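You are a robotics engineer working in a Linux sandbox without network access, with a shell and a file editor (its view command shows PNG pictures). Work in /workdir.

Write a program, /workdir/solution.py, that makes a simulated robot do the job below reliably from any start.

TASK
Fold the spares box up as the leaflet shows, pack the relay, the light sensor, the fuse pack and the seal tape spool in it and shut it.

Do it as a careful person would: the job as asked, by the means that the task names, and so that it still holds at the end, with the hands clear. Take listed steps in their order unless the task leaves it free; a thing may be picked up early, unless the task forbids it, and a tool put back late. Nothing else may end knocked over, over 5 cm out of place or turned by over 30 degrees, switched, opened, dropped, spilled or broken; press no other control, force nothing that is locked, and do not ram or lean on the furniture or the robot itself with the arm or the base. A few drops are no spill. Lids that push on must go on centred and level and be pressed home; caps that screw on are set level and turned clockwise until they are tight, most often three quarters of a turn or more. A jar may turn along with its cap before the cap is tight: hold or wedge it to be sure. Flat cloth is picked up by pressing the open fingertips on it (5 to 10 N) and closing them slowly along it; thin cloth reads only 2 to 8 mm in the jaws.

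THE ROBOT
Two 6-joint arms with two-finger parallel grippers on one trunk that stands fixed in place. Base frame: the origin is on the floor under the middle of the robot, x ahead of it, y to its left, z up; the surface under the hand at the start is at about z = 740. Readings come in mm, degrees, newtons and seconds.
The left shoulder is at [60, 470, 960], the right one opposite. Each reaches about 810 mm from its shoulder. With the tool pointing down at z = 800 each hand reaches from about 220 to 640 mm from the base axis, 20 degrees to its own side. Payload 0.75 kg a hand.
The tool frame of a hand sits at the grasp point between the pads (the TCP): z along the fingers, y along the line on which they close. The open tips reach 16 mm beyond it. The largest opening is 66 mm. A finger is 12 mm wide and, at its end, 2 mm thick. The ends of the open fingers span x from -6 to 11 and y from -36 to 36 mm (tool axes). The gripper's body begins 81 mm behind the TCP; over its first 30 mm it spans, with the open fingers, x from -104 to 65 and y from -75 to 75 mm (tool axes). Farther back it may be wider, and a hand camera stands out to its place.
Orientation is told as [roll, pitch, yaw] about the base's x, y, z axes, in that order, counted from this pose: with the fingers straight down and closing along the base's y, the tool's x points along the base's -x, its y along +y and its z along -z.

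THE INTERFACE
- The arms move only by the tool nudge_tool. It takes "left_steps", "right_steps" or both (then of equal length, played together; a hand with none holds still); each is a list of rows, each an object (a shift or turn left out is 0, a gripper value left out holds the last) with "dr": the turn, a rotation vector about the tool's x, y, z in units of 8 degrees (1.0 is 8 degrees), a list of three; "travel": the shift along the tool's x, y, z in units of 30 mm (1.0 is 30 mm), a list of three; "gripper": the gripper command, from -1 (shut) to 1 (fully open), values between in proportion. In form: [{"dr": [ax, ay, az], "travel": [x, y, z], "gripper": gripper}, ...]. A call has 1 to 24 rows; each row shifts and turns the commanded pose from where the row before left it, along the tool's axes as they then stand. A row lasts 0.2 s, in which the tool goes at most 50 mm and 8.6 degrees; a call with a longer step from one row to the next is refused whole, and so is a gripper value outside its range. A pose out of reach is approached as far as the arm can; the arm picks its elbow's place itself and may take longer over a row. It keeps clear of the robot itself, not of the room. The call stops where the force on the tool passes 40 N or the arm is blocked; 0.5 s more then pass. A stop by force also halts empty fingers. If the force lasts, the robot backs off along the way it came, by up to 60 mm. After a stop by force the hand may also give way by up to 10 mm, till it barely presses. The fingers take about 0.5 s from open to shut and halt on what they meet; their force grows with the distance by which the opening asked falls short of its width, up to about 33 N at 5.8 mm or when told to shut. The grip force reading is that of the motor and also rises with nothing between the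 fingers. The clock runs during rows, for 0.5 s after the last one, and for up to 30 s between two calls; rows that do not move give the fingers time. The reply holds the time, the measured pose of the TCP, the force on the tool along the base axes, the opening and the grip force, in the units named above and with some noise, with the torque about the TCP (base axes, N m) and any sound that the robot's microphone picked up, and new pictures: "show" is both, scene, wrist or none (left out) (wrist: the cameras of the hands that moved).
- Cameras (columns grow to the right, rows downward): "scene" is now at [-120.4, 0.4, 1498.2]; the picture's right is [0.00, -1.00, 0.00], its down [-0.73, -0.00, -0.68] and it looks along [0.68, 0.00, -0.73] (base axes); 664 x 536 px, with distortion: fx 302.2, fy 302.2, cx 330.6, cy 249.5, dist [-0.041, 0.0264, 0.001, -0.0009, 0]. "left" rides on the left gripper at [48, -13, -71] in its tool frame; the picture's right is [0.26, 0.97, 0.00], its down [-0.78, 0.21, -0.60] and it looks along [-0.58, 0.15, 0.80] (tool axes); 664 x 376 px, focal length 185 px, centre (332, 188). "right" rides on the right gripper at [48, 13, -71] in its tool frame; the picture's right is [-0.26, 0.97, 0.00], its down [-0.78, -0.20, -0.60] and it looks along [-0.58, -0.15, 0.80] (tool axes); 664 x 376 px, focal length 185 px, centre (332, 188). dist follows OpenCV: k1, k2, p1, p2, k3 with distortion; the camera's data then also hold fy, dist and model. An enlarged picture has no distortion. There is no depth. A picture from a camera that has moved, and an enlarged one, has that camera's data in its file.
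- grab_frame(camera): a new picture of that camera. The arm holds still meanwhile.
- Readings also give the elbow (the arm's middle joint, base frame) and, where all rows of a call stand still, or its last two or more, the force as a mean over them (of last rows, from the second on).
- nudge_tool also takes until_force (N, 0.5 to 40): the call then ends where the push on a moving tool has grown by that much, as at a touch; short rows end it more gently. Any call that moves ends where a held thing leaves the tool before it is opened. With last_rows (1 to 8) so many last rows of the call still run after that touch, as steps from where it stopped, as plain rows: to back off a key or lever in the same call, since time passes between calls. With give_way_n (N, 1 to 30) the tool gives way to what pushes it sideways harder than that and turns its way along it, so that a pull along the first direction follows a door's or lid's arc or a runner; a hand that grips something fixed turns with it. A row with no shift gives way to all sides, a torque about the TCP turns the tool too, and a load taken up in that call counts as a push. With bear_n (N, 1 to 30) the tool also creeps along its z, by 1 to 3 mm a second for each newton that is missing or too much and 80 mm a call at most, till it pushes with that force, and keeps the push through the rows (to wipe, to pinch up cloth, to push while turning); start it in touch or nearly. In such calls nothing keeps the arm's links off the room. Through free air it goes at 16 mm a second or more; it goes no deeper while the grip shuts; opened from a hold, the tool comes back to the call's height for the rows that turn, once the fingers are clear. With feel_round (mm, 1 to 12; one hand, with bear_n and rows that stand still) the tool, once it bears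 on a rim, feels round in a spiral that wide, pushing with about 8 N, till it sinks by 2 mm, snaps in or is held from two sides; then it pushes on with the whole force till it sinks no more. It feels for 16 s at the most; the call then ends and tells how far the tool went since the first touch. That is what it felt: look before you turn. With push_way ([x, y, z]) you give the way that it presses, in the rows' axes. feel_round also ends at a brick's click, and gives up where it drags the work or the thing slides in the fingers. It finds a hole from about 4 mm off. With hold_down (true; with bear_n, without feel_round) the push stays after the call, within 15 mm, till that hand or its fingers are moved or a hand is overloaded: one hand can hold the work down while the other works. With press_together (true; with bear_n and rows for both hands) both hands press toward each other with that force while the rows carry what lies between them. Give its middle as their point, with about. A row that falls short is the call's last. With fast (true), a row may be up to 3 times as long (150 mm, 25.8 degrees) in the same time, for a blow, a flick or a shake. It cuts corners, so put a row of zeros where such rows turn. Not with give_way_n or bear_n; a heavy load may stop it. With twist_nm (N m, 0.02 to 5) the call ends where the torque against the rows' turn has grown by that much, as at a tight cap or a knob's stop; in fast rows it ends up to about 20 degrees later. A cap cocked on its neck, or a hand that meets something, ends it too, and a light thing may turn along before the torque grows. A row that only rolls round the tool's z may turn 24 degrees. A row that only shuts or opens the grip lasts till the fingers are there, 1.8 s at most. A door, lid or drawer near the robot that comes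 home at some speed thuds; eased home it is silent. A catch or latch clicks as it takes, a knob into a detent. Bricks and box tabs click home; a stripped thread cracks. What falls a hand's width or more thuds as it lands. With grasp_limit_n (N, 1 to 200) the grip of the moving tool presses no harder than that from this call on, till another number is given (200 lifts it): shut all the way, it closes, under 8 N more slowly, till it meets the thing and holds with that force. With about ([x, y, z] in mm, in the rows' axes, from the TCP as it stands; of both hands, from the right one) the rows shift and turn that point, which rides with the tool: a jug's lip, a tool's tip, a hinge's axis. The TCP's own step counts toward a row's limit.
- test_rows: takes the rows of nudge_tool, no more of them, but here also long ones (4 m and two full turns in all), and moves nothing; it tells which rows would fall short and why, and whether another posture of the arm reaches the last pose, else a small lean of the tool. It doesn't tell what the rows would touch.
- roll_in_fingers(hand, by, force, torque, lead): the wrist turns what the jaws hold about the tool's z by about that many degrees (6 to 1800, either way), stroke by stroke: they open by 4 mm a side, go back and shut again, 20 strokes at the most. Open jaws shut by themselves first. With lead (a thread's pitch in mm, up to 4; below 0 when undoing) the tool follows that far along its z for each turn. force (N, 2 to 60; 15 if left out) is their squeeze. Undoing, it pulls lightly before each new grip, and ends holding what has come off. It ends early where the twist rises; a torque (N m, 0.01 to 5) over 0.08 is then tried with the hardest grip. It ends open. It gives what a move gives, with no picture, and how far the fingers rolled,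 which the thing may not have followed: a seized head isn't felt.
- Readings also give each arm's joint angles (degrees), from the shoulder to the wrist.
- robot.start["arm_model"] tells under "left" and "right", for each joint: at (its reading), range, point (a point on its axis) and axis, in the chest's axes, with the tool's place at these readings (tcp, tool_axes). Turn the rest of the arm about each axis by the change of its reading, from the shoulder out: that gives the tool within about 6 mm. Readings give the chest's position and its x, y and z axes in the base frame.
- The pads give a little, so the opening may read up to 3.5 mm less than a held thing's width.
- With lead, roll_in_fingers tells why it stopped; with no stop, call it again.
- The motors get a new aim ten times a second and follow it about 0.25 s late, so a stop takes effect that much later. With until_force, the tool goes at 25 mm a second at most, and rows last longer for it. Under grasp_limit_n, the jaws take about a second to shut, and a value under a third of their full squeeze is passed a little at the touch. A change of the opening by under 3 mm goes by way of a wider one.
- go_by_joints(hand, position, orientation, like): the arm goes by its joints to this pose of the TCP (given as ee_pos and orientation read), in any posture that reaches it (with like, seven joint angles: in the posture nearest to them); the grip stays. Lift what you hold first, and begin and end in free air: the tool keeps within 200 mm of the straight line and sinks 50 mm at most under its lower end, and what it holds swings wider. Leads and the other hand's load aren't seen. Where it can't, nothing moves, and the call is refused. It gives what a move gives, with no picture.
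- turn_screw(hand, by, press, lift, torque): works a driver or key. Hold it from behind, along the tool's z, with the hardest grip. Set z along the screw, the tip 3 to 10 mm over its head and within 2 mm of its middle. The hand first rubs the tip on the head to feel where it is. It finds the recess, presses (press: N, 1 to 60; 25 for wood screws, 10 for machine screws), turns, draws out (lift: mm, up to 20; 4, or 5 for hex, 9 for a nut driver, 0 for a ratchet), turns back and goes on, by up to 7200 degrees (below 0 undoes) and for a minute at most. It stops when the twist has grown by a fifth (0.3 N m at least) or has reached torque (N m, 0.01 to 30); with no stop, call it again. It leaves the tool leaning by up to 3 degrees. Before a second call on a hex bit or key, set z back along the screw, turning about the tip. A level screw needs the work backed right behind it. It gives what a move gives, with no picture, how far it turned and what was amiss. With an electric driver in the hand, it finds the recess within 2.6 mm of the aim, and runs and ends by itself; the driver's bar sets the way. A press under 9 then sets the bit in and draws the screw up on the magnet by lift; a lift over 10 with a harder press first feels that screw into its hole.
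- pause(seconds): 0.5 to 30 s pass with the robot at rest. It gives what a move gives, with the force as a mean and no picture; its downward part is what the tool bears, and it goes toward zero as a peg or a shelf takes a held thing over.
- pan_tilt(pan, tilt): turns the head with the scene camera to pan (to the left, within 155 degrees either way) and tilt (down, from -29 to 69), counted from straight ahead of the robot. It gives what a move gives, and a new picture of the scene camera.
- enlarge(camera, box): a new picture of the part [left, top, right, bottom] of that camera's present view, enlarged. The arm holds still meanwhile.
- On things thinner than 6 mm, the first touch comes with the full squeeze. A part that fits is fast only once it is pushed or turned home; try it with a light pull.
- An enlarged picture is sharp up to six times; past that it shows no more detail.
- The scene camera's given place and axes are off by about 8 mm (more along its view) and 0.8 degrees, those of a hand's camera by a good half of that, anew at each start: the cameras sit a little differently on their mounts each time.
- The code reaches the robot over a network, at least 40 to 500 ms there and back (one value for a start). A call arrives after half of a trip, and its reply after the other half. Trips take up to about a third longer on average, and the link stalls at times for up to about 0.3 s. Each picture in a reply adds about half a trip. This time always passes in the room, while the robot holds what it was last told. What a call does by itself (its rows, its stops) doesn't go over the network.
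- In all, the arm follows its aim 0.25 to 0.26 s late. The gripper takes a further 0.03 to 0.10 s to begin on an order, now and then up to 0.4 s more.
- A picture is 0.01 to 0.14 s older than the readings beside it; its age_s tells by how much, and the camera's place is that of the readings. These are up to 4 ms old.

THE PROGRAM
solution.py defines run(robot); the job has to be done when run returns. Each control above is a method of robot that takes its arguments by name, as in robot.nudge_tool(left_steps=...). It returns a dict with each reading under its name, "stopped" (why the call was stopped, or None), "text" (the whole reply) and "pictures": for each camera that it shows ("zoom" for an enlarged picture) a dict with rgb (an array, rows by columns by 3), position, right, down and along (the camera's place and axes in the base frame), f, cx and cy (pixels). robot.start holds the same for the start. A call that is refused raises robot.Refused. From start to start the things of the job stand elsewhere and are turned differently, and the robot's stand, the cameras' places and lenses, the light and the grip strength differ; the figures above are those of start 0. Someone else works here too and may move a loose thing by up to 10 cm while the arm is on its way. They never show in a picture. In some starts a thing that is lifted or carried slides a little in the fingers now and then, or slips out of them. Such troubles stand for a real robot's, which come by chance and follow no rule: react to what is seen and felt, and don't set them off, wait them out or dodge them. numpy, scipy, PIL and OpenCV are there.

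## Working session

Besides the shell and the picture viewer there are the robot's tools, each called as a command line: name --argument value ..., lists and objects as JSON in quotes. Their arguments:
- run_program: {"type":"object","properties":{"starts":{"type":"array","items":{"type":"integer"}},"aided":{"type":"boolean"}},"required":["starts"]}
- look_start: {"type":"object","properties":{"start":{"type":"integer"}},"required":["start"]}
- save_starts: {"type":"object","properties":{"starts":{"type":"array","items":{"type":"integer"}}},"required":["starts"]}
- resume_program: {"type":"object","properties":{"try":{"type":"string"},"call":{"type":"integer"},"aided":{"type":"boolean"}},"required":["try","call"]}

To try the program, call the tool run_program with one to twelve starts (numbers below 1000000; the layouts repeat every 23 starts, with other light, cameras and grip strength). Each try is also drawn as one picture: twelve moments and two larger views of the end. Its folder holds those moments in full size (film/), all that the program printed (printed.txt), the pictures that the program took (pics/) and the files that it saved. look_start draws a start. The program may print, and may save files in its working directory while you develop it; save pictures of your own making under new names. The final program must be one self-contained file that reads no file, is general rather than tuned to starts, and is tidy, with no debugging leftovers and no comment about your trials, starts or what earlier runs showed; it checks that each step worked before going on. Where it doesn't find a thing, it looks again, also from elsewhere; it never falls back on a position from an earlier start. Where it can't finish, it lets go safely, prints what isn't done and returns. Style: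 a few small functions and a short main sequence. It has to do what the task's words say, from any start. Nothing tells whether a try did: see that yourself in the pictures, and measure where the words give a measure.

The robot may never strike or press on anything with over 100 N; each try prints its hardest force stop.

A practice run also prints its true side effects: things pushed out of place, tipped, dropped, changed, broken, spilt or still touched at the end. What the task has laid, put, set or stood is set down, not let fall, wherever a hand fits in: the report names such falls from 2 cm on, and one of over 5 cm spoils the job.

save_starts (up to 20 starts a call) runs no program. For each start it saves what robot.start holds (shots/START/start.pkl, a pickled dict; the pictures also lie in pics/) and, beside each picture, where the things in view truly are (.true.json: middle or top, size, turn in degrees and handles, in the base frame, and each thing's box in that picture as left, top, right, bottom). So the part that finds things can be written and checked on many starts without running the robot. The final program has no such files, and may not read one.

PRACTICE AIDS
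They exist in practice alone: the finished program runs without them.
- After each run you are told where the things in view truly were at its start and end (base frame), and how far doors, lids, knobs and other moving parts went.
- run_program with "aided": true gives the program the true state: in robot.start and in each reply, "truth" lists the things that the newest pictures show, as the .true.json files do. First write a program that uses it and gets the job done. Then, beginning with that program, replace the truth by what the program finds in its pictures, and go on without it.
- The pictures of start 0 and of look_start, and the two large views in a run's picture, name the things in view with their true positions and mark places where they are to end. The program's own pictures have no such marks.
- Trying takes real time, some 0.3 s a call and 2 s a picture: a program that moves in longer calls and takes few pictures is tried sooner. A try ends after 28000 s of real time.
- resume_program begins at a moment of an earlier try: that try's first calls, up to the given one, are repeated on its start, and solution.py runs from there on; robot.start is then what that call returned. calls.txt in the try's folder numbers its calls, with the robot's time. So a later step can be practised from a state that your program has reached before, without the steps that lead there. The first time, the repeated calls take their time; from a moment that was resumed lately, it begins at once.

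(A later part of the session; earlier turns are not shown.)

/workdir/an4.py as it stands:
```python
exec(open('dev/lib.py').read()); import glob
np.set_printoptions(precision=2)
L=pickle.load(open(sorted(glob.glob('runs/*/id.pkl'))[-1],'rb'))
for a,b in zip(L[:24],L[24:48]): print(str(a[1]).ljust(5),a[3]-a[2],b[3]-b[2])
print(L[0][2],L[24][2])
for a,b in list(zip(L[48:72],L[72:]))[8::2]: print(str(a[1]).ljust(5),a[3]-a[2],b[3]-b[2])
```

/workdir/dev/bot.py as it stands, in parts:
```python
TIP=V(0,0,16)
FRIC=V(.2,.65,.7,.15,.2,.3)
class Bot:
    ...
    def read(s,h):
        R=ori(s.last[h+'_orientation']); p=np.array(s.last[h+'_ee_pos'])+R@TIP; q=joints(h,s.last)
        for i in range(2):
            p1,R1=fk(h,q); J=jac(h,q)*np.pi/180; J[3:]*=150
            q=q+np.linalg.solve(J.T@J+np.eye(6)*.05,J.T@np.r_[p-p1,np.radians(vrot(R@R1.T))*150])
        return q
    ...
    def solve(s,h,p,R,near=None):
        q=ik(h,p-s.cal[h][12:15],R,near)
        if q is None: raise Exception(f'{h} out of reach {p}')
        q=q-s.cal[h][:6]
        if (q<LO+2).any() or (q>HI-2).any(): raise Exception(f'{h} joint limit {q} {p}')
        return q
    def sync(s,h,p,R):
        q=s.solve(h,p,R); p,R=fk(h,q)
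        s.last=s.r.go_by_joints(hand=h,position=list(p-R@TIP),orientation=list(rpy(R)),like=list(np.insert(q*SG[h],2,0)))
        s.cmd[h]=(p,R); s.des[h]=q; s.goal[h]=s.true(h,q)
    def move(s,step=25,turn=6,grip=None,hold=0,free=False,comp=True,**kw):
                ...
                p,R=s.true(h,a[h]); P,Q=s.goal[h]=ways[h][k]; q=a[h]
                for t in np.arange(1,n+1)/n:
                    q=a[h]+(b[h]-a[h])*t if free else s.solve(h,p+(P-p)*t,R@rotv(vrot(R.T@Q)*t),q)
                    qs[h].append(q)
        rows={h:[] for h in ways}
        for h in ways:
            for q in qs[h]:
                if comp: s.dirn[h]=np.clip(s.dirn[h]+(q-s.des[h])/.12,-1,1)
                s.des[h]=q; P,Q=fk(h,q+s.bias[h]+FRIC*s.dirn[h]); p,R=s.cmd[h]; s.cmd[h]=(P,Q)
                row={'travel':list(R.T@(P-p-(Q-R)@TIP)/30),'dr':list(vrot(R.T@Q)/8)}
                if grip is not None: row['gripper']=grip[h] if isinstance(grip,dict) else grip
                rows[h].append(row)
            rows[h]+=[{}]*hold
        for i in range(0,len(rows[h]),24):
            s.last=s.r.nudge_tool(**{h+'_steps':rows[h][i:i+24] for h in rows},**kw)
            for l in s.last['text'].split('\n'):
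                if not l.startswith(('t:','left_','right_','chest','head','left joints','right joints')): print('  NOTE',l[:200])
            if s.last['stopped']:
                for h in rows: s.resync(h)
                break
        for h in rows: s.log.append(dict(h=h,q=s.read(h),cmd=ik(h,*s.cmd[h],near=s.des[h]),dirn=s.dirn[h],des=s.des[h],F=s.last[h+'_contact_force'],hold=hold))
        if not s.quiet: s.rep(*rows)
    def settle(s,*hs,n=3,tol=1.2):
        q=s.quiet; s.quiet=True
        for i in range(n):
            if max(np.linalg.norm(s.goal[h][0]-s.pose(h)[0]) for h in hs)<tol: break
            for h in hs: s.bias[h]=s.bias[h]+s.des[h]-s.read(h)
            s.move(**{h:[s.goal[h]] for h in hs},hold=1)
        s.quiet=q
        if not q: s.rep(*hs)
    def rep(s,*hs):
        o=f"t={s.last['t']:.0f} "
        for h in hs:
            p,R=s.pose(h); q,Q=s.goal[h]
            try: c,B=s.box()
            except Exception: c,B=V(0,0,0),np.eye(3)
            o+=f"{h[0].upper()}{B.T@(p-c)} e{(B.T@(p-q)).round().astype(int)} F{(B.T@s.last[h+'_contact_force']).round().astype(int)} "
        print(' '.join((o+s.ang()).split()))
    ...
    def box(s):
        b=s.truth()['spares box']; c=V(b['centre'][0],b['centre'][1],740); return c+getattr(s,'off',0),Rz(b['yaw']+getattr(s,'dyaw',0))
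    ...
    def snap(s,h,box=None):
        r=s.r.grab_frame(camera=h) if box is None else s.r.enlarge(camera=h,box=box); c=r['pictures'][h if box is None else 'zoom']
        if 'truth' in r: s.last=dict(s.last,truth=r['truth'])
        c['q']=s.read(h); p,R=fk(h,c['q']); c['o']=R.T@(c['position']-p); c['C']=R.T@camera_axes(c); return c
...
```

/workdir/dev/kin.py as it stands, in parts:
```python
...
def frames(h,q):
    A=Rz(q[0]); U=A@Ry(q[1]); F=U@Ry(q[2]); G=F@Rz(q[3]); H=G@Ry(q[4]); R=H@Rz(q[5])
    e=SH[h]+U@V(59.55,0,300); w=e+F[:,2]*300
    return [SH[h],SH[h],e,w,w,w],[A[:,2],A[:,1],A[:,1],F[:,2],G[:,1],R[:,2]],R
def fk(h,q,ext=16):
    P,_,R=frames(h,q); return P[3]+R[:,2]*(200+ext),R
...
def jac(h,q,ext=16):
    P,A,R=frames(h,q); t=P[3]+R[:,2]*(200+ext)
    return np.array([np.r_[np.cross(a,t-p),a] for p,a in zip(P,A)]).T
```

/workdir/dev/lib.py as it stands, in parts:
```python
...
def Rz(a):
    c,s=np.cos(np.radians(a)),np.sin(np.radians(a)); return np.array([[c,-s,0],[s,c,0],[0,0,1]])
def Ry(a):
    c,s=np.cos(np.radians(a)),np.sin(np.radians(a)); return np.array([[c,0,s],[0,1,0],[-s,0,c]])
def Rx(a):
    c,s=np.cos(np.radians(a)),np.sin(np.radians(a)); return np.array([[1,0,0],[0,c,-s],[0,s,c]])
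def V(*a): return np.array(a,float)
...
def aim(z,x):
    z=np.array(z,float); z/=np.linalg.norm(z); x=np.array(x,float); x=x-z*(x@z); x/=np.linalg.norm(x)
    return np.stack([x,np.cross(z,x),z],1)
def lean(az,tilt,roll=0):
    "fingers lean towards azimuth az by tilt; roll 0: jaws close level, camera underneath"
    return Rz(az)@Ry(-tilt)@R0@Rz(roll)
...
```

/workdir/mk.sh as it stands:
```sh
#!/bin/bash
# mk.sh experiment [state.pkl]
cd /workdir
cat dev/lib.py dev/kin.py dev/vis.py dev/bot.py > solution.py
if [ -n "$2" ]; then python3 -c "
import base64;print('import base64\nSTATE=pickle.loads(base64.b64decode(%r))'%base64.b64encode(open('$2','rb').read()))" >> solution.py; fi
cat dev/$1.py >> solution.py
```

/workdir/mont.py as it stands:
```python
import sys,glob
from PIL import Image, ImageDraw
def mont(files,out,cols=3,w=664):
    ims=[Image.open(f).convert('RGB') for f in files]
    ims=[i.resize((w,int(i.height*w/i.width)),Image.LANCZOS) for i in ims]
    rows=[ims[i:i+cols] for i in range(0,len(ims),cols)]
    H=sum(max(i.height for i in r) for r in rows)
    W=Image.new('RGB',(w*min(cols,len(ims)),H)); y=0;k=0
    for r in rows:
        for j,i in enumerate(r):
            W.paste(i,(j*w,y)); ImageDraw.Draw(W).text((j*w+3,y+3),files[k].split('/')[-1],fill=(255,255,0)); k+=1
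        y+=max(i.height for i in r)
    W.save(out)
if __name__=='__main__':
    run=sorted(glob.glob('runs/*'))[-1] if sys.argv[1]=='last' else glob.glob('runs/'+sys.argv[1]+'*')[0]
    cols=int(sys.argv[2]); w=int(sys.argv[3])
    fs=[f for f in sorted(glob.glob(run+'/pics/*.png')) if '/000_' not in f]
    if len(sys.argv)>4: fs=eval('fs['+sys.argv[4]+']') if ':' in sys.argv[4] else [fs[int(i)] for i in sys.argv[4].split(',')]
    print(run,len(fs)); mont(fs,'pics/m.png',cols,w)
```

```bash
cd /workdir; python3 an4.py
```

```text
go    [-0.3   0.48  0.02 -0.26  0.38  0.46] [ 0.12  0.2  -0.16 -0.08  0.4   0.12]
wait  [-0.28  0.54  0.08 -0.47  0.25  0.76] [ 0.09  0.31 -0.03  0.01  0.17 -0.01]
wait  [-0.25  0.57  0.1  -0.56  0.3   0.87] [ 0.08  0.3   0.07  0.05  0.07 -0.06]
wait  [-0.25  0.61  0.1  -0.32  0.37  0.55] [0.11 0.36 0.06 0.   0.16 0.03]
0.5   [-0.18  0.46  0.58 -1.02  0.2   0.93] [-0.25  0.27  0.63 -0.22 -0.27 -0.01]
1     [-0.25  0.48  0.72 -1.2   0.39  0.77] [-0.25  0.22  0.7  -0.09  0.17 -0.18]
1.5   [-0.32  0.35  0.8   1.51  0.48 -1.62] [-0.3   0.15  0.98  0.17 -0.14 -0.31]
2     [-0.31  0.35  1.1   1.79 -0.13 -1.62] [-0.46  0.11  0.99  0.26 -0.15 -0.48]
3     [-0.2   0.39  0.76 -0.88  0.47  0.57] [-0.31  0.32  0.83  0.15 -0.05 -0.56]
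2.5   [ 0.28  0.8   0.17 -1.8   0.74  1.89] [0.22 0.69 0.33 0.22 0.02 0.05]
2     [ 0.39  1.12 -0.02 -1.92  0.31  1.92] [ 0.33  1.02 -0.06  0.38  0.17  0.38]
1.5   [ 0.21  1.45  0.08  1.48  0.29 -1.41] [ 0.35  1.46 -0.12  0.06  0.2  -0.1 ]
1     [ 0.2   1.81 -0.04  1.17  0.41 -0.99] [ 0.25  1.54 -0.21  0.2   0.44  0.26]
0     [ 0.26  1.83  0.02 -1.53  0.52  1.67] [ 0.31  1.56 -0.38  0.5   0.45  0.13]
-3    [ 0.25  1.82 -0.02 -0.7   0.42  0.93] [ 0.24  1.45 -0.37  0.36  0.65 -0.08]
-2.5  [-0.25  1.39  0.58 -1.42 -0.03  1.42] [-0.25  1.05  0.24  0.26  0.04 -0.63]
-2    [-0.22  1.03  1.1  -2.27 -0.27  2.04] [-0.31  0.7   0.76  0.09 -0.05 -0.51]
-1.5  [-0.2   0.68  0.87 -2.    0.45  1.92] [-0.26  0.34  1.02 -0.28 -0.4   0.04]
-1    [-0.17  0.41  0.81 -2.39  0.38  2.11] [-0.5   0.3   0.8   0.4  -0.09 -0.62]
0     [-0.15  0.36  0.89 -1.7   0.21  1.69] [-0.33  0.27  0.9  -0.06 -0.15 -0.25]
3     [-0.14  0.3   1.12 -0.62 -0.1   0.34] [-0.11  0.32  0.88 -0.3  -0.19 -0.11]
-3    [ 0.15  1.69  0.1  -3.93  0.55  4.3 ] [ 0.16  1.42 -0.26  0.53  0.51 -0.12]
3     [ 0.01  0.33  0.96 -3.1   0.2   3.02] [-0.16  0.36  0.78 -0.21 -0.07 -0.11]
0     [ 0.17  1.79  0.24  1.81  0.07 -1.89] [ 0.18  1.48 -0.12  0.49  0.07  0.05]
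[ 49.6   32.23 104.56   5.65   3.25  -6.77] [ 35.44  12.33 128.71   8.84  24.71  37.05]
3     [-0.2   0.53  0.78  0.52 -0.05 -0.71] [-0.25  0.08  1.05 -0.38 -0.42 -0.07]
2     [ 0.24  1.27 -0.07  0.91  0.5  -0.84] [ 0.1   0.81  0.11  0.32  0.05 -0.13]
1     [ 0.3   1.87 -0.06 -0.29  0.51  0.63] [ 0.25  1.19  0.16  0.35  0.16 -0.23]
-3    [ 0.14  1.81  0.12  0.27  0.23 -0.1 ] [ 0.13  1.31 -0.06  0.17  0.35  0.33]
-2    [-0.12  1.13  0.97 -1.68 -0.03  1.62] [-0.19  0.62  0.71 -0.19  0.22 -0.14]
-1    [-0.25  0.48  0.93  0.92 -0.13 -1.15] [-0.16  0.07  0.97 -0.59 -0.25  0.58]
3     [-0.07  0.43  1.1  -0.12 -0.36  0.03] [-0.13  0.16  0.73 -0.34  0.17 -0.23]
3     [-0.32  0.2   1.09  1.88  0.06 -2.22] [-0.15 -0.06  0.8  -0.39  0.19 -0.1 ]
```

```bash
cd /workdir; cat > an5.py <<'EOF'
exec(open('dev/lib.py').read()); exec(open('dev/kin.py').read())
np.set_printoptions(precision=2)
D=[]
L=pickle.load(open('runs/010_start19/id.pkl','rb'))
for i,l in enumerate(L):
    k=i%24
    if k in (8,22,20): D.append((l[0],l[2],l[3],V(1,1,-1,1,1,1)))
    if k in (13,14,21,23): D.append((l[0],l[2],l[3],-V(1,1,-1,1,1,1)))
for l in pickle.load(open('runs/007_start19/log.pkl','rb'))[2:]:
    D.append((l['h'],l['cmd'],l['q'],l['dirn']))
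def feats(q):
    s=np.sin(np.radians([q[1]+11.2,q[1]+q[2]])); R=fk('right',q)[1]; t=(Rz(-q[0])@R)[0,2]; return s[0],s[1],t
for j in range(6):
    X=[];y=[]
    for h,qc,q,d in D:
        if j in (3,5) and abs(q[4])<20: continue
        a,b,t=feats(q); X.append({1:[a,b,t,d[j],d[j]*a],2:[b,t,d[j],d[j]*b]}.get(j,[1,t,d[j]])); y.append(q[j]-qc[j])
    X=np.array(X);y=np.array(y); w=np.linalg.lstsq(X,y,rcond=None)[0]; r=y-X@w
    print(j,w,'rms',r.std().round(2), 'tail',r[-16:])
EOF
python3 an5.py
```

```text
0 [ 0.02 -0.01 -0.2 ] rms 0.1 tail [-0.22 -0.03  0.08  0.01  0.12  0.1  -0.15 -0.12  0.18 -0.06 -0.03 -0.07 -0.23 -0.12  0.11  0.15]
1 [ 0.63  0.78  0.22 -0.4  -0.5 ] rms 0.12 tail [-0.12 -0.12  0.05  0.21  0.14  0.12  0.12  0.12  0.04 -0.09  0.08 -0.07 -0.11 -0.05 -0.08 -0.13]
2 [ 0.59  0.2  -0.66  0.29] rms 0.16 tail [ 0.2   0.11  0.07 -0.36 -0.09 -0.06 -0.23 -0.15 -0.04  0.16 -0.24  0.21  0.29  0.03  0.14  0.17]
3 [-0.07  0.35 -0.19] rms 0.2 tail [-0.18 -0.3   0.29  0.09 -0.22  0.18  0.17 -0.31  0.17 -0.16  0.06 -0.27 -0.07  0.12 -0.15 -0.1 ]
4 [-0.07  0.48 -0.16] rms 0.23 tail [-0.19 -0.46 -0.06  0.09 -0.04 -0.    0.19 -0.15  0.08 -0.5   0.01 -0.43 -0.26 -0.11 -0.24  0.06]
5 [ 0.06 -0.39 -0.24] rms 0.23 tail [ 0.14  0.69 -0.08  0.08  0.18 -0.14  0.08  0.55  0.09 -0.06 -0.31 -0.02 -0.19 -0.28  0.09 -0.13]
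```

```bash
cd /workdir; python3 - <<'EOF'
s=open('dev/bot.py').read()
s=s.replace("FRIC=V(.2,.65,.7,.15,.2,.3)","""def lag(h,q,d):
    P,A,R=frames(h,q); a,b=np.sin(np.radians([q[1]+11.2,q[1]+q[2]])); t=[np.cross(R[:,2],[0,0,-1])@x for x in A]
    sag=V(0,.63*a+.78*b+.22*t[1],.59*b+.2*t[1],.4*t[3],.4*t[4],0)
    return sag-V(.2,.4+.5*a,.47,.18,.17,.24)*d""")
s=s.replace("q+s.bias[h]+FRIC*s.dirn[h]","q+s.bias[h]-lag(h,q,s.dirn[h])")
s=s.replace("""        q=s.solve(h,p,R); p,R=fk(h,q)
""","""        q=s.solve(h,p,R); p,R=fk(h,q-lag(h,q,0))
""")
open('dev/bot.py','w').write(s)
EOF
cat > dev/e8.py <<'EOF'
def run(robot):
    b=Bot(robot,STATE); b.quiet=False; b.dyaw=-.4; c,B=b.box(); W=lambda *p: c+B@V(*p)
    h='left'
    def at(u,w,beta,gap,v=-20):
        R=B@Ry(-beta)@aim([0,0,-1],[0,-1,0]); o=B@Ry(-beta)@V(gap/2,0,0)
        return W(u,v,w)+o,R
    print(b.solve(h,*at(76,3,0,66)),b.solve(h,*at(76,3,35,50)))
    b.move(left=[at(76,80,-3,66)],grip=1,free=True)
    b.move(left=[at(76,15,-3,66)]); b.settle(h)
    for w in (8,4,2,0,-3,-7): b.move(left=[at(76,w,-3,66)],step=4)
    b.snap(h)
    b.move(left=[at(76,-7,-3,60)],grip=-1,grasp_limit_n=6,hold=4); print(b.last[h+'_finger_gap'],b.last[h+'_finger_force'])
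    b.snap(h)
    for beta in (0,3,6,10,15,20,25,30,35):
        b.move(left=[at(76,-7,beta,b.last[h+'_finger_gap'])],turn=2); print(b.last[h+'_finger_gap'],b.last[h+'_finger_force'])
        if beta in (10,35): b.snap(h)
    b.move(left=[b.goal[h]],grip=1,hold=4)
    b.move(left=[at(76,70,35,66)])
EOF
./mk.sh e8 s19.pkl
```

```text
(no output)
```

resume_program --try "007_start19" --call 36 --aided true

```text
start 19: the program crashed; ended at 99 s after 23 calls; force stops 0; side effects: kit box is still touched; picture: runs/011_start19/film.png
truly, at the start (base frame, mm): spares box middle [421.0, 35.0, 741.0], turned 173.0 degrees; relay middle [395.0, 363.0, 750.0], turned -28.0 degrees; spares box inside top [421.0, 33.0, 743.0], turned 173.0 degrees; light sensor middle [548.0, 375.0, 749.0], turned -155.0 degrees; fuse pack middle [286.0, -350.0, 749.0], turned 38.0 degrees; seal tape spool middle [447.0, -420.0, 748.0], turned -107.0 degrees; spares box right front ear middle [323.0, 144.0, 741.0], turned to -0.0 degrees (shut 90.0, open 0.0); spares box wall top middle [436.0, 157.0, 741.0], turned to -0.0 degrees (shut 90.0, open 0.0); spares box inner wall middle [439.0, 184.0, 741.0], turned to 0.0 degrees (shut 90.0, open 0.0); spares box front wall middle [433.0, 130.0, 741.0], turned to -0.0 degrees (shut 90.0, open 0.0); spares box right side middle [311.0, 48.0, 741.0], turned to 0.0 degrees (shut 90.0, open 0.0); spares box left front ear middle [543.0, 118.0, 741.0], turned to -0.0 degrees (shut 90.0, open 0.0); spares box left side middle [531.0, 22.0, 741.0], turned to 0.0 degrees (shut 90.0, open 0.0); spares box right back ear middle [300.0, -47.0, 741.0], turned to 0.0 degrees (shut 90.0, open 0.0); spares box back wall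 middle [410.0, -60.0, 741.0], turned to -0.0 degrees (shut 90.0, open 0.0); spares box right lid wing middle [299.0, -141.0, 741.0], turned to 0.0 degrees (shut 90.0, open 0.0)
truly, at the end (base frame, mm): spares box middle [427.0, 31.0, 741.0], turned 174.0 degrees; relay middle [395.0, 363.0, 750.0], turned -28.0 degrees; spares box inside top [427.0, 29.0, 743.0], turned 174.0 degrees; fuse pack middle [286.0, -350.0, 749.0], turned 38.0 degrees; seal tape spool middle [447.0, -420.0, 748.0], turned -107.0 degrees; spares box right side middle [317.0, 43.0, 742.0], turned to 0.0 degrees (shut 90.0, open 0.0); spares box right front ear middle [328.0, 139.0, 742.0], turned to 0.0 degrees (shut 90.0, open 0.0); spares box front wall middle [437.0, 126.0, 742.0], turned to 0.0 degrees (shut 90.0, open 0.0); spares box right back ear middle [307.0, -52.0, 742.0], turned to 0.0 degrees (shut 90.0, open 0.0); spares box wall top middle [440.0, 153.0, 742.0], turned to -0.0 degrees (shut 90.0, open 0.0); spares box back wall middle [416.0, -65.0, 741.0], turned to 0.0 degrees (shut 90.0, open 0.0); spares box inner wall middle [443.0, 180.0, 742.0], turned to -0.0 degrees (shut 90.0, open 0.0); spares box left side middle [537.0, 18.0, 742.0], turned to 0.0 degrees (shut 90.0, open 0.0); spares box left front ear middle [547.0, 115.0, 742.0], turned to -0.0 degrees (shut 90.0, open 0.0); spares box right lid wing middle [307.0, -147.0, 742.0], turned to 0.0 degrees (shut 90.0, open 0.0); spares box left back ear middle [526.0, -76.0, 742.0], turned to 0.1 degrees (shut 90.0, open 0.0)
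truly, parts that move: spares box right front ear turns from 90 (shut) to 0 (open) degrees: -0 at the start, -0 to -0 on the way, 0 at the end; spares box wall top turns from 90 (shut) to 0 (open) degrees: -0 at the start, -0 to -0 on the way, -0 at the end; spares box inner wall turns from 90 (shut) to 0 (open) degrees: 0 at the start, 0 to 0 on the way, -0 at the end; spares box front wall turns from 90 (shut) to 0 (open) degrees: -0 at the start, -0 to -0 on the way, 0 at the end; spares box right side turns from 90 (shut) to 0 (open) degrees: 0 at the start, 0 to 9.3 on the way, 0 at the end; spares box left front ear turns from 90 (shut) to 0 (open) degrees: -0 at the start, -0 to -0 on the way, -0 at the end; spares box left side turns from 90 (shut) to 0 (open) degrees: 0 at the start, 0 to 0 on the way, 0 at the end; spares box right back ear turns from 90 (shut) to 0 (open) degrees: 0 at the start, 0 to 0 on the way, 0 at the end
[-57.3  42.5  85.2   1.6  55.3  39.4] [-46.9  65.1  44.2 -20.2 101.2  52. ]
t=78 L[109.2 -18.3 78.1] e[0 2 0] F[ 2 -1 0] box [421, 35] 173
t=79 L[110.8 -19.8 12.1] e[ 2 0 -1] F[-1 0 0] box [421, 35] 173
t=82 L[109.5 -20.9 11.8] e[ 1 -1 -1] F[ 1 -1 1] box [421, 35] 173
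t=83 L[109. -20.2 7.5] e[0 0 1] F[ 1 -1 0] box [421, 35] 173
t=84 L[108.3 -19.6 4.3] e[-1 0 2] F[ 1 -1 2] box [421, 35] 173
t=85 L[108.6 -20.1 2. ] e[0 0 2] F[ 2 -3 2] box [421, 35] 173
t=86 L[108.6 -20.1 2. ] e[0 0 4] F[ 4 -4 6] box [421, 35] 173
t=86 L[108.5 -20.1 2. ] e[0 0 7] F[ 5 -6 12] box [421, 35] 173
t=87 L[108.4 -20.1 2. ] e[-1 0 11] F[ 8 -8 20] box [421, 35] 173
t=89 L[105.2 -17.5 2.1] e[-1 4 11] F[ 8 -6 14] box [421, 34] 173
58.9 4.0
t=90 L[106.4 -18.4 3. ] e[-4 7 10] F[ 4 -3 7] box [426, 31] 174 rs:3
55.6 5.5
t=92 L[106.4 -17.9 4.7] e[-3 7 10] F[ 3 -3 7] box [427, 31] 174 rs:6
55.4 4.2
t=93 L[106.2 -18.7 6. ] e[-3 7 10] F[ 3 -2 6] box [427, 30] 174 rs:9
55.0 4.3
t=94 L[ 99. -18.3 7.2] e[-7 6 9] F[ 1 -1 4] box [424, 32] 174
40.9 0.1
t=96 L[ 89.4 -17.4 6.5] e[-5 5 8] F[ 3 -1 4] box [420, 34] 174
19.5 0.1
t=97 L[ 82.4 -17.9 3.9] e[-3 5 8] F[ 5 -2 4] box [421, 34] 174
0.1 17.6
t=98 L[ 80.4 -18.7 3.9] e[-1 6 11] F[ 5 -3 8] box [426, 31] 174
0.1 18.1
t=99 L[ 80.4 -17.9 4.2] e[-2 7 11] F[ 3 -1 6] box [427, 31] 174
0.1 18.0
Traceback (most recent call last):
  File "solution.py", line 238, in run
    b.move(left=[at(76,-7,beta,b.last[h+'_finger_gap'])],turn=2); print(b.last[h+'_finger_gap'],b.last[h+'_finger_force'])
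    ~~~~~~^^^^^^^^^^^^^^^^^^^^^^^^^^^^^^^^^^^^^^^^^^^^^^^^^^^^^^
  File "solution.py", line 125, in move
    a[h]=qs[h][-1] if qs[h] else s.des[h]; p,R=s.true(h,a[h]); P,Q=ways[h][k]; b[h]=s.solve(h,P,Q,None if free else a[h])
                                                                                    ~~~~~~~^^^^^^^^^^^^^^^^^^^^^^^^^^^^^^
  File "solution.py", line 114, in solve
    if (q<LO+2).any() or (q>HI-2).any(): raise Exception(f'{h} joint limit {q} {p}')
                                         ^^^^^^^^^^^^^^^^^^^^^^^^^^^^^^^^^^^^^^^^^^^
Exception: left joint limit [-45.6  74.7  29.5 -20.  106.4  51.2] [350.8  59.6 733. ]
```

```bash
cd /workdir; python3 mont.py last 2 600 1:
```

```text
runs/011_start19 3
```

View /workdir/pics/m.png

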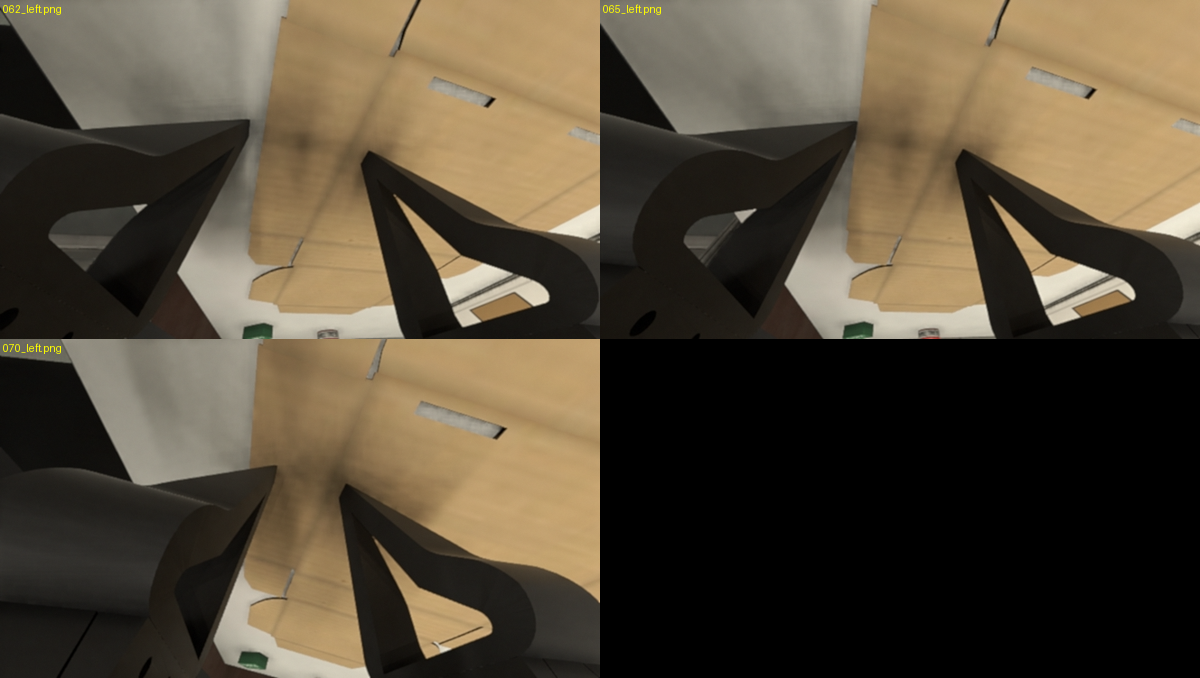

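```bash
cd /workdir; cat > dev/e8.py <<'EOF'
def run(robot):
    b=Bot(robot,STATE); b.quiet=False; b.dyaw=-.4; W=lambda *p: c+B@V(*p)
    h='left'
    def at(u,w,beta,gap,v=-20,tilt=15):
        R=B@Ry(-beta)@Rx(tilt)@aim([0,0,-1],[0,-1,0]); o=B@Ry(-beta)@V(gap/2,0,0)
        return W(u,v,w)+o-R@V(11 if R[2,0]<0 else -1,0,0),R
    def G(): print('   gap',b.last[h+'_finger_gap'],b.last[h+'_finger_force']); return b.last[h+'_finger_gap']
    for lim,deep,top in ((10,-12,14),(14,-16,30)):
        c,B=b.box()
        b.move(left=[at(76,80,-3,66)],grip=1,free=True)
        b.move(left=[at(76,10,-3,66)],step=15)
        b.move(left=[at(76,-5,-3,66)],step=4)
        b.move(left=[at(76,deep,-3,60)],grip=-1,grasp_limit_n=lim,hold=2); g=G()
        b.move(left=[at(76,deep-4,0,g),at(76,deep-4,top,g)],turn=4); g=G(); b.snap(h)
        b.last=robot.pause(seconds=3); b.rep(h); G()
        b.move(left=[b.goal[h]],grip=1,hold=2)
        b.move(left=[at(76,70,top,66)]); b.snap(h)
EOF
./mk.sh e8 s19.pkl
```

```text
(no output)
```

resume_program --try "007_start19" --call 36 --aided true

```text
start 19: the program ran to its end; ended at 106 s after 20 calls; force stops 1, the hardest at 40 N; side effects: none; picture: runs/012_start19/film.png
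truly, at the start (base frame, mm): spares box middle [421.0, 35.0, 741.0], turned 173.0 degrees; relay middle [395.0, 363.0, 750.0], turned -28.0 degrees; spares box inside top [421.0, 33.0, 743.0], turned 173.0 degrees; light sensor middle [548.0, 375.0, 749.0], turned -155.0 degrees; fuse pack middle [286.0, -350.0, 749.0], turned 38.0 degrees; seal tape spool middle [447.0, -420.0, 748.0], turned -107.0 degrees; spares box right front ear middle [323.0, 144.0, 741.0], turned to -0.0 degrees (shut 90.0, open 0.0); spares box wall top middle [436.0, 157.0, 741.0], turned to -0.0 degrees (shut 90.0, open 0.0); spares box inner wall middle [439.0, 184.0, 741.0], turned to 0.0 degrees (shut 90.0, open 0.0); spares box front wall middle [433.0, 130.0, 741.0], turned to -0.0 degrees (shut 90.0, open 0.0); spares box right side middle [311.0, 48.0, 741.0], turned to 0.0 degrees (shut 90.0, open 0.0); spares box left front ear middle [543.0, 118.0, 741.0], turned to -0.0 degrees (shut 90.0, open 0.0); spares box left side middle [531.0, 22.0, 741.0], turned to 0.0 degrees (shut 90.0, open 0.0); spares box right back ear middle [300.0, -47.0, 741.0], turned to 0.0 degrees (shut 90.0, open 0.0); spares box back wall middle [410.0, -60.0, 741.0], turned to -0.0 degrees (shut 90.0, open 0.0); spares box right lid wing middle [299.0, -141.0, 741.0], turned to 0.0 degrees (shut 90.0, open 0.0)
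truly, at the end (base frame, mm): spares box middle [465.0, 11.0, 741.0], turned 171.0 degrees; relay middle [395.0, 363.0, 750.0], turned -28.0 degrees; spares box inside top [465.0, 9.0, 743.0], turned 171.0 degrees; light sensor middle [548.0, 375.0, 749.0], turned -155.0 degrees; fuse pack middle [286.0, -350.0, 749.0], turned 38.0 degrees; seal tape spool middle [447.0, -420.0, 748.0], turned -107.0 degrees; spares box right side middle [355.0, 28.0, 742.0], turned to 0.0 degrees (shut 90.0, open 0.0); spares box right front ear middle [370.0, 124.0, 742.0], turned to 0.8 degrees (shut 90.0, open 0.0); spares box right back ear middle [341.0, -66.0, 742.0], turned to 1.1 degrees (shut 90.0, open 0.0); spares box front wall middle [479.0, 106.0, 742.0], turned to 0.0 degrees (shut 90.0, open 0.0); spares box wall top middle [483.0, 133.0, 742.0], turned to 0.0 degrees (shut 90.0, open 0.0); spares box back wall middle [450.0, -84.0, 742.0], turned to 0.0 degrees (shut 90.0, open 0.0); spares box inner wall middle [488.0, 159.0, 742.0], turned to 0.0 degrees (shut 90.0, open 0.0); spares box right lid wing middle [337.0, -161.0, 742.0], turned to 0.1 degrees (shut 90.0, open 0.0); spares box lid middle [437.0, -173.0, 742.0], turned to -0.0 degrees (shut 90.0, open 0.0); spares box left side middle [574.0, -6.0, 742.0], turned to 0.0 degrees (shut 90.0, open 0.0)
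truly, parts that move: spares box right front ear turns from 90 (shut) to 0 (open) degrees: -0 at the start, -0 to 0.8 on the way, 0.8 at the end; spares box wall top turns from 90 (shut) to 0 (open) degrees: -0 at the start, -0 to -0 on the way, 0 at the end; spares box inner wall turns from 90 (shut) to 0 (open) degrees: 0 at the start, 0 to 0 on the way, 0 at the end; spares box front wall turns from 90 (shut) to 0 (open) degrees: -0 at the start, -0 to 0.1 on the way, 0 at the end; spares box right side turns from 90 (shut) to 0 (open) degrees: 0 at the start, 0 to 0.2 on the way, 0 at the end; spares box left front ear turns from 90 (shut) to 0 (open) degrees: -0 at the start, -0 to -0 on the way, -0 at the end; spares box left side turns from 90 (shut) to 0 (open) degrees: 0 at the start, 0 to 0 on the way, 0 at the end; spares box right back ear turns from 90 (shut) to 0 (open) degrees: 0 at the start, 0 to 1.1 on the way, 1.1 at the end
t=78 L[109. -7.6 81.1] e[0 2 0] F[ 2 -1 0] box [421, 35] 173
t=80 L[109.5 -9. 10. ] e[ 0 0 -1] F[-1 0 0] box [421, 35] 173
t=81 L[109.3 -8.6 4.5] e[0 1 8] F[ 7 -11 23] box [421, 35] 173
  NOTE stops so far: 1, the hardest at 40 N
  NOTE stopped in row 3 (left hand): the force on the tool passed its limit at 40 N (the readings are from after the stop); the commanded pose is now the measured one
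t=82 L[110.1 -8.9 4.3] e[0 0 0] F[ 0 -1 6] box [422, 34] 173
   gap 66.0 0.1
  NOTE stops so far: 1, the hardest at 40 N
t=84 L[106.9 -7. 12.9] e[-6 10 18] F[ 3 -3 9] box [426, 27] 173
   gap 65.7 0.1
t=88 L[106.8 -6.9 13. ] e[-7 10 18] F[ 2 -3 9] box [426, 27] 173
   gap 65.3 0.0
  NOTE stops so far: 1, the hardest at 40 N
t=89 L[106.8 -6.9 13. ] e[-7 10 18] F[ 3 -2 10] box [426, 27] 173
  NOTE stops so far: 1, the hardest at 40 N
t=90 L[111. -12. 90.6] e[-2 4 10] F[ 1 1 -2] box [426, 28] 173
  NOTE stops so far: 1, the hardest at 40 N
t=92 L[107.7 -5.3 91.1] e[-1 4 10] F[-2 2 -1] box [426, 28] 173
  NOTE stops so far: 1, the hardest at 40 N
t=94 L[106.7 -6.2 20.7] e[-2 3 10] F[0 1 0] box [426, 28] 173
  NOTE stops so far: 1, the hardest at 40 N
t=95 L[108.1 -6.8 5.1] e[-1 3 9] F[ 1 -3 5] box [426, 28] 173
  NOTE stops so far: 1, the hardest at 40 N
t=97 L[115. -3.1 4.5] e[-2 11 19] F[ 7 -6 17] box [436, 22] 173
   gap 39.7 4.2
  NOTE stops so far: 1, the hardest at 40 N
t=99 L[106. -3. 6.4] e[-5 8 14] F[ 2 -1 2] box [444, 22] 172
   gap 0.0 17.4
t=103 L[106.1 -3.2 6.5] e[-5 8 14] F[2 0 3] box [444, 22] 172
   gap 0.0 17.2
  NOTE stops so far: 1, the hardest at 40 N
t=105 L[132.8 -4.9 22.3] e[ 0 16 30] F[ 9 -5 20] box [465, 9] 172 rbe:1
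  NOTE stops so far: 1, the hardest at 40 N
t=106 L[142.7 -14.3 98.5] e[-2 2 10] F[-3 2 -1] box [465, 11] 171 rbe:1
```

```bash
cd /workdir; python3 - <<'EOF'
s=open('dev/bot.py').read()
s=s.replace("F=s.last[h+'_contact_force'],hold=hold","F=s.last.get(h+'_mean force',s.last[h+'_contact_force']),T=s.last[h+'_wrist_torque'],hold=hold")
s=s.replace("'left joints','right joints'","'left joints','right joints','stops so'")
open('dev/bot.py','w').write(s)
EOF
cat > dev/e9.py <<'EOF'
def run(robot):
    b=Bot(robot,STATE); b.quiet=True; b.dyaw=-.4; out=[]
    for h,P,R in (('right',V(380,-280,740),lean(30,5,0)),('left',V(330,250,740),lean(-100,25,50))):
        b.move(**{h:[(P+V(0,0,80),R)]},grip=-1,free=True); b.move(**{h:[(P+V(0,0,10),R)]},step=15); n=len(b.log)
        for d in ((0,0,-3),(0,0,-6),(0,0,-9),(0,0,-12),(5,0,-12),(10,0,-12),(0,0,-12),(-10,0,-12),(0,0,-12),(0,10,-12),(0,0,-12),(0,-10,-12),(0,0,-12),(0,0,-6)):
            b.move(**{h:[(P+d,R)]},step=4,hold=3,comp=False)
        out+=b.log[n:]
        b.move(**{h:[(P+V(0,0,80),R)]})
    pickle.dump(out,open('k.pkl','wb'))
EOF
./mk.sh e9 s19.pkl; cat > an6.py <<'EOF'
exec(open('dev/lib.py').read()); exec(open('dev/kin.py').read()); exec(open('dev/vis.py').read()); exec(open('dev/bot.py').read()); import glob
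np.set_printoptions(precision=2)
L=pickle.load(open(sorted(glob.glob('runs/*/k.pkl'))[-1],'rb')); E=[];T=[]
for l in L:
    J=jac(l['h'],l['q'],0); J[:3]/=1000; tau=J.T@np.r_[l['F'],l['T']]; e=l['q']-l['cmd']-lag(l['h'],l['q'],0); E.append(e);T.append(tau)
    print(np.round(l['F']),tau,e)
E=np.array(E);T=np.array(T)
for j in range(6): w=np.polyfit(T[:,j],E[:,j],1); print(j,w,np.std(E[:,j]-np.polyval(w,T[:,j])).round(2))
EOF
```

```text
(no output)
```

resume_program --try "007_start19" --call 36

```text
start 19: the program crashed; ended at 113 s after 20 calls; force stops 2, the hardest at 41 N; side effects: none; picture: runs/013_start19/film.png
truly, at the start (base frame, mm): spares box middle [421.0, 35.0, 741.0], turned 173.0 degrees; relay middle [395.0, 363.0, 750.0], turned -28.0 degrees; spares box inside top [421.0, 33.0, 743.0], turned 173.0 degrees; light sensor middle [548.0, 375.0, 749.0], turned -155.0 degrees; fuse pack middle [286.0, -350.0, 749.0], turned 38.0 degrees; seal tape spool middle [447.0, -420.0, 748.0], turned -107.0 degrees; spares box right front ear middle [323.0, 144.0, 741.0], turned to -0.0 degrees (shut 90.0, open 0.0); spares box wall top middle [436.0, 157.0, 741.0], turned to -0.0 degrees (shut 90.0, open 0.0); spares box inner wall middle [439.0, 184.0, 741.0], turned to 0.0 degrees (shut 90.0, open 0.0); spares box front wall middle [433.0, 130.0, 741.0], turned to -0.0 degrees (shut 90.0, open 0.0); spares box right side middle [311.0, 48.0, 741.0], turned to 0.0 degrees (shut 90.0, open 0.0); spares box left front ear middle [543.0, 118.0, 741.0], turned to -0.0 degrees (shut 90.0, open 0.0); spares box left side middle [531.0, 22.0, 741.0], turned to 0.0 degrees (shut 90.0, open 0.0); spares box right back ear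 middle [300.0, -47.0, 741.0], turned to 0.0 degrees (shut 90.0, open 0.0); spares box back wall middle [410.0, -60.0, 741.0], turned to -0.0 degrees (shut 90.0, open 0.0); spares box right lid wing middle [299.0, -141.0, 741.0], turned to 0.0 degrees (shut 90.0, open 0.0)
truly, at the end (base frame, mm): spares box middle [421.0, 35.0, 741.0], turned 173.0 degrees; relay middle [395.0, 363.0, 750.0], turned -28.0 degrees; spares box inside top [421.0, 33.0, 743.0], turned 173.0 degrees; light sensor middle [548.0, 375.0, 749.0], turned -155.0 degrees; fuse pack middle [286.0, -350.0, 749.0], turned 38.0 degrees; seal tape spool middle [447.0, -420.0, 748.0], turned -107.0 degrees; spares box lid flap middle [389.0, -236.0, 741.0], turned to 0.0 degrees (shut 90.0, open 0.0); spares box right front ear middle [323.0, 144.0, 741.0], turned to -0.0 degrees (shut 90.0, open 0.0); spares box inner wall middle [439.0, 184.0, 741.0], turned to 0.0 degrees (shut 90.0, open 0.0); spares box wall top middle [436.0, 157.0, 741.0], turned to -0.0 degrees (shut 90.0, open 0.0); spares box lid middle [399.0, -150.0, 741.0], turned to -0.0 degrees (shut 90.0, open 0.0); spares box front wall middle [433.0, 130.0, 741.0], turned to -0.0 degrees (shut 90.0, open 0.0); spares box right lid wing middle [299.0, -141.0, 741.0], turned to 0.0 degrees (shut 90.0, open 0.0); spares box left lid wing middle [498.0, -165.0, 741.0], turned to 0.0 degrees (shut 90.0, open 0.0); spares box right side middle [311.0, 48.0, 741.0], turned to 0.0 degrees (shut 90.0, open 0.0); spares box back wall middle [410.0, -60.0, 741.0], turned to -0.0 degrees (shut 90.0, open 0.0)
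truly, parts that move: spares box right front ear turns from 90 (shut) to 0 (open) degrees: -0 at the start, -0 to -0 on the way, -0 at the end; spares box wall top turns from 90 (shut) to 0 (open) degrees: -0 at the start, -0 to -0 on the way, -0 at the end; spares box inner wall turns from 90 (shut) to 0 (open) degrees: 0 at the start, 0 to 0 on the way, 0 at the end; spares box front wall turns from 90 (shut) to 0 (open) degrees: -0 at the start, -0 to -0 on the way, -0 at the end; spares box right side turns from 90 (shut) to 0 (open) degrees: 0 at the start, 0 to 0 on the way, 0 at the end; spares box left front ear turns from 90 (shut) to 0 (open) degrees: -0 at the start, -0 to -0 on the way, -0 at the end; spares box left side turns from 90 (shut) to 0 (open) degrees: 0 at the start, 0 to 0 on the way, 0 at the end; spares box right back ear turns from 90 (shut) to 0 (open) degrees: 0 at the start, 0 to 0 on the way, 0 at the end
  NOTE stopped in row 4 (right hand): the force on the tool passed its limit at 41 N (the readings are from after the stop); the commanded pose is now the measured one
  NOTE stopped in row 4 (right hand): the force on the tool passed its limit at 40 N (the readings are from after the stop); the commanded pose is now the measured one
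Traceback (most recent call last):
  File "solution.py", line 229, in run
    b.move(**{h:[(P+d,R)]},step=4,hold=3,comp=False)
    ~~~~~~^^^^^^^^^^^^^^^^^^^^^^^^^^^^^^^^^^^^^^^^^^
  File "solution.py", line 125, in move
    a[h]=qs[h][-1] if qs[h] else s.des[h]; p,R=s.true(h,a[h]); P,Q=ways[h][k]; b[h]=s.solve(h,P,Q,None if free else a[h])
                                                                                    ~~~~~~~^^^^^^^^^^^^^^^^^^^^^^^^^^^^^^
  File "solution.py", line 114, in solve
    if (q<LO+2).any() or (q>HI-2).any(): raise Exception(f'{h} joint limit {q} {p}')
                                         ^^^^^^^^^^^^^^^^^^^^^^^^^^^^^^^^^^^^^^^^^^^
Exception: left joint limit [-24.5  26.3 128.1 -52.5  33.1 173.5] [330. 250. 737.]
```

```bash
cd /workdir; python3 an6.py | awk 'NR%2==0 || NR>28'
```

```text
Traceback (most recent call last):
  File "/workdir/an6.py", line 3, in <module>
    L=pickle.load(open(sorted(glob.glob('runs/*/k.pkl'))[-1],'rb')); E=[];T=[]
                       ~~~~~~~~~~~~~~~~~~~~~~~~~~~~~~~~~^^^^
IndexError: list index out of range
```

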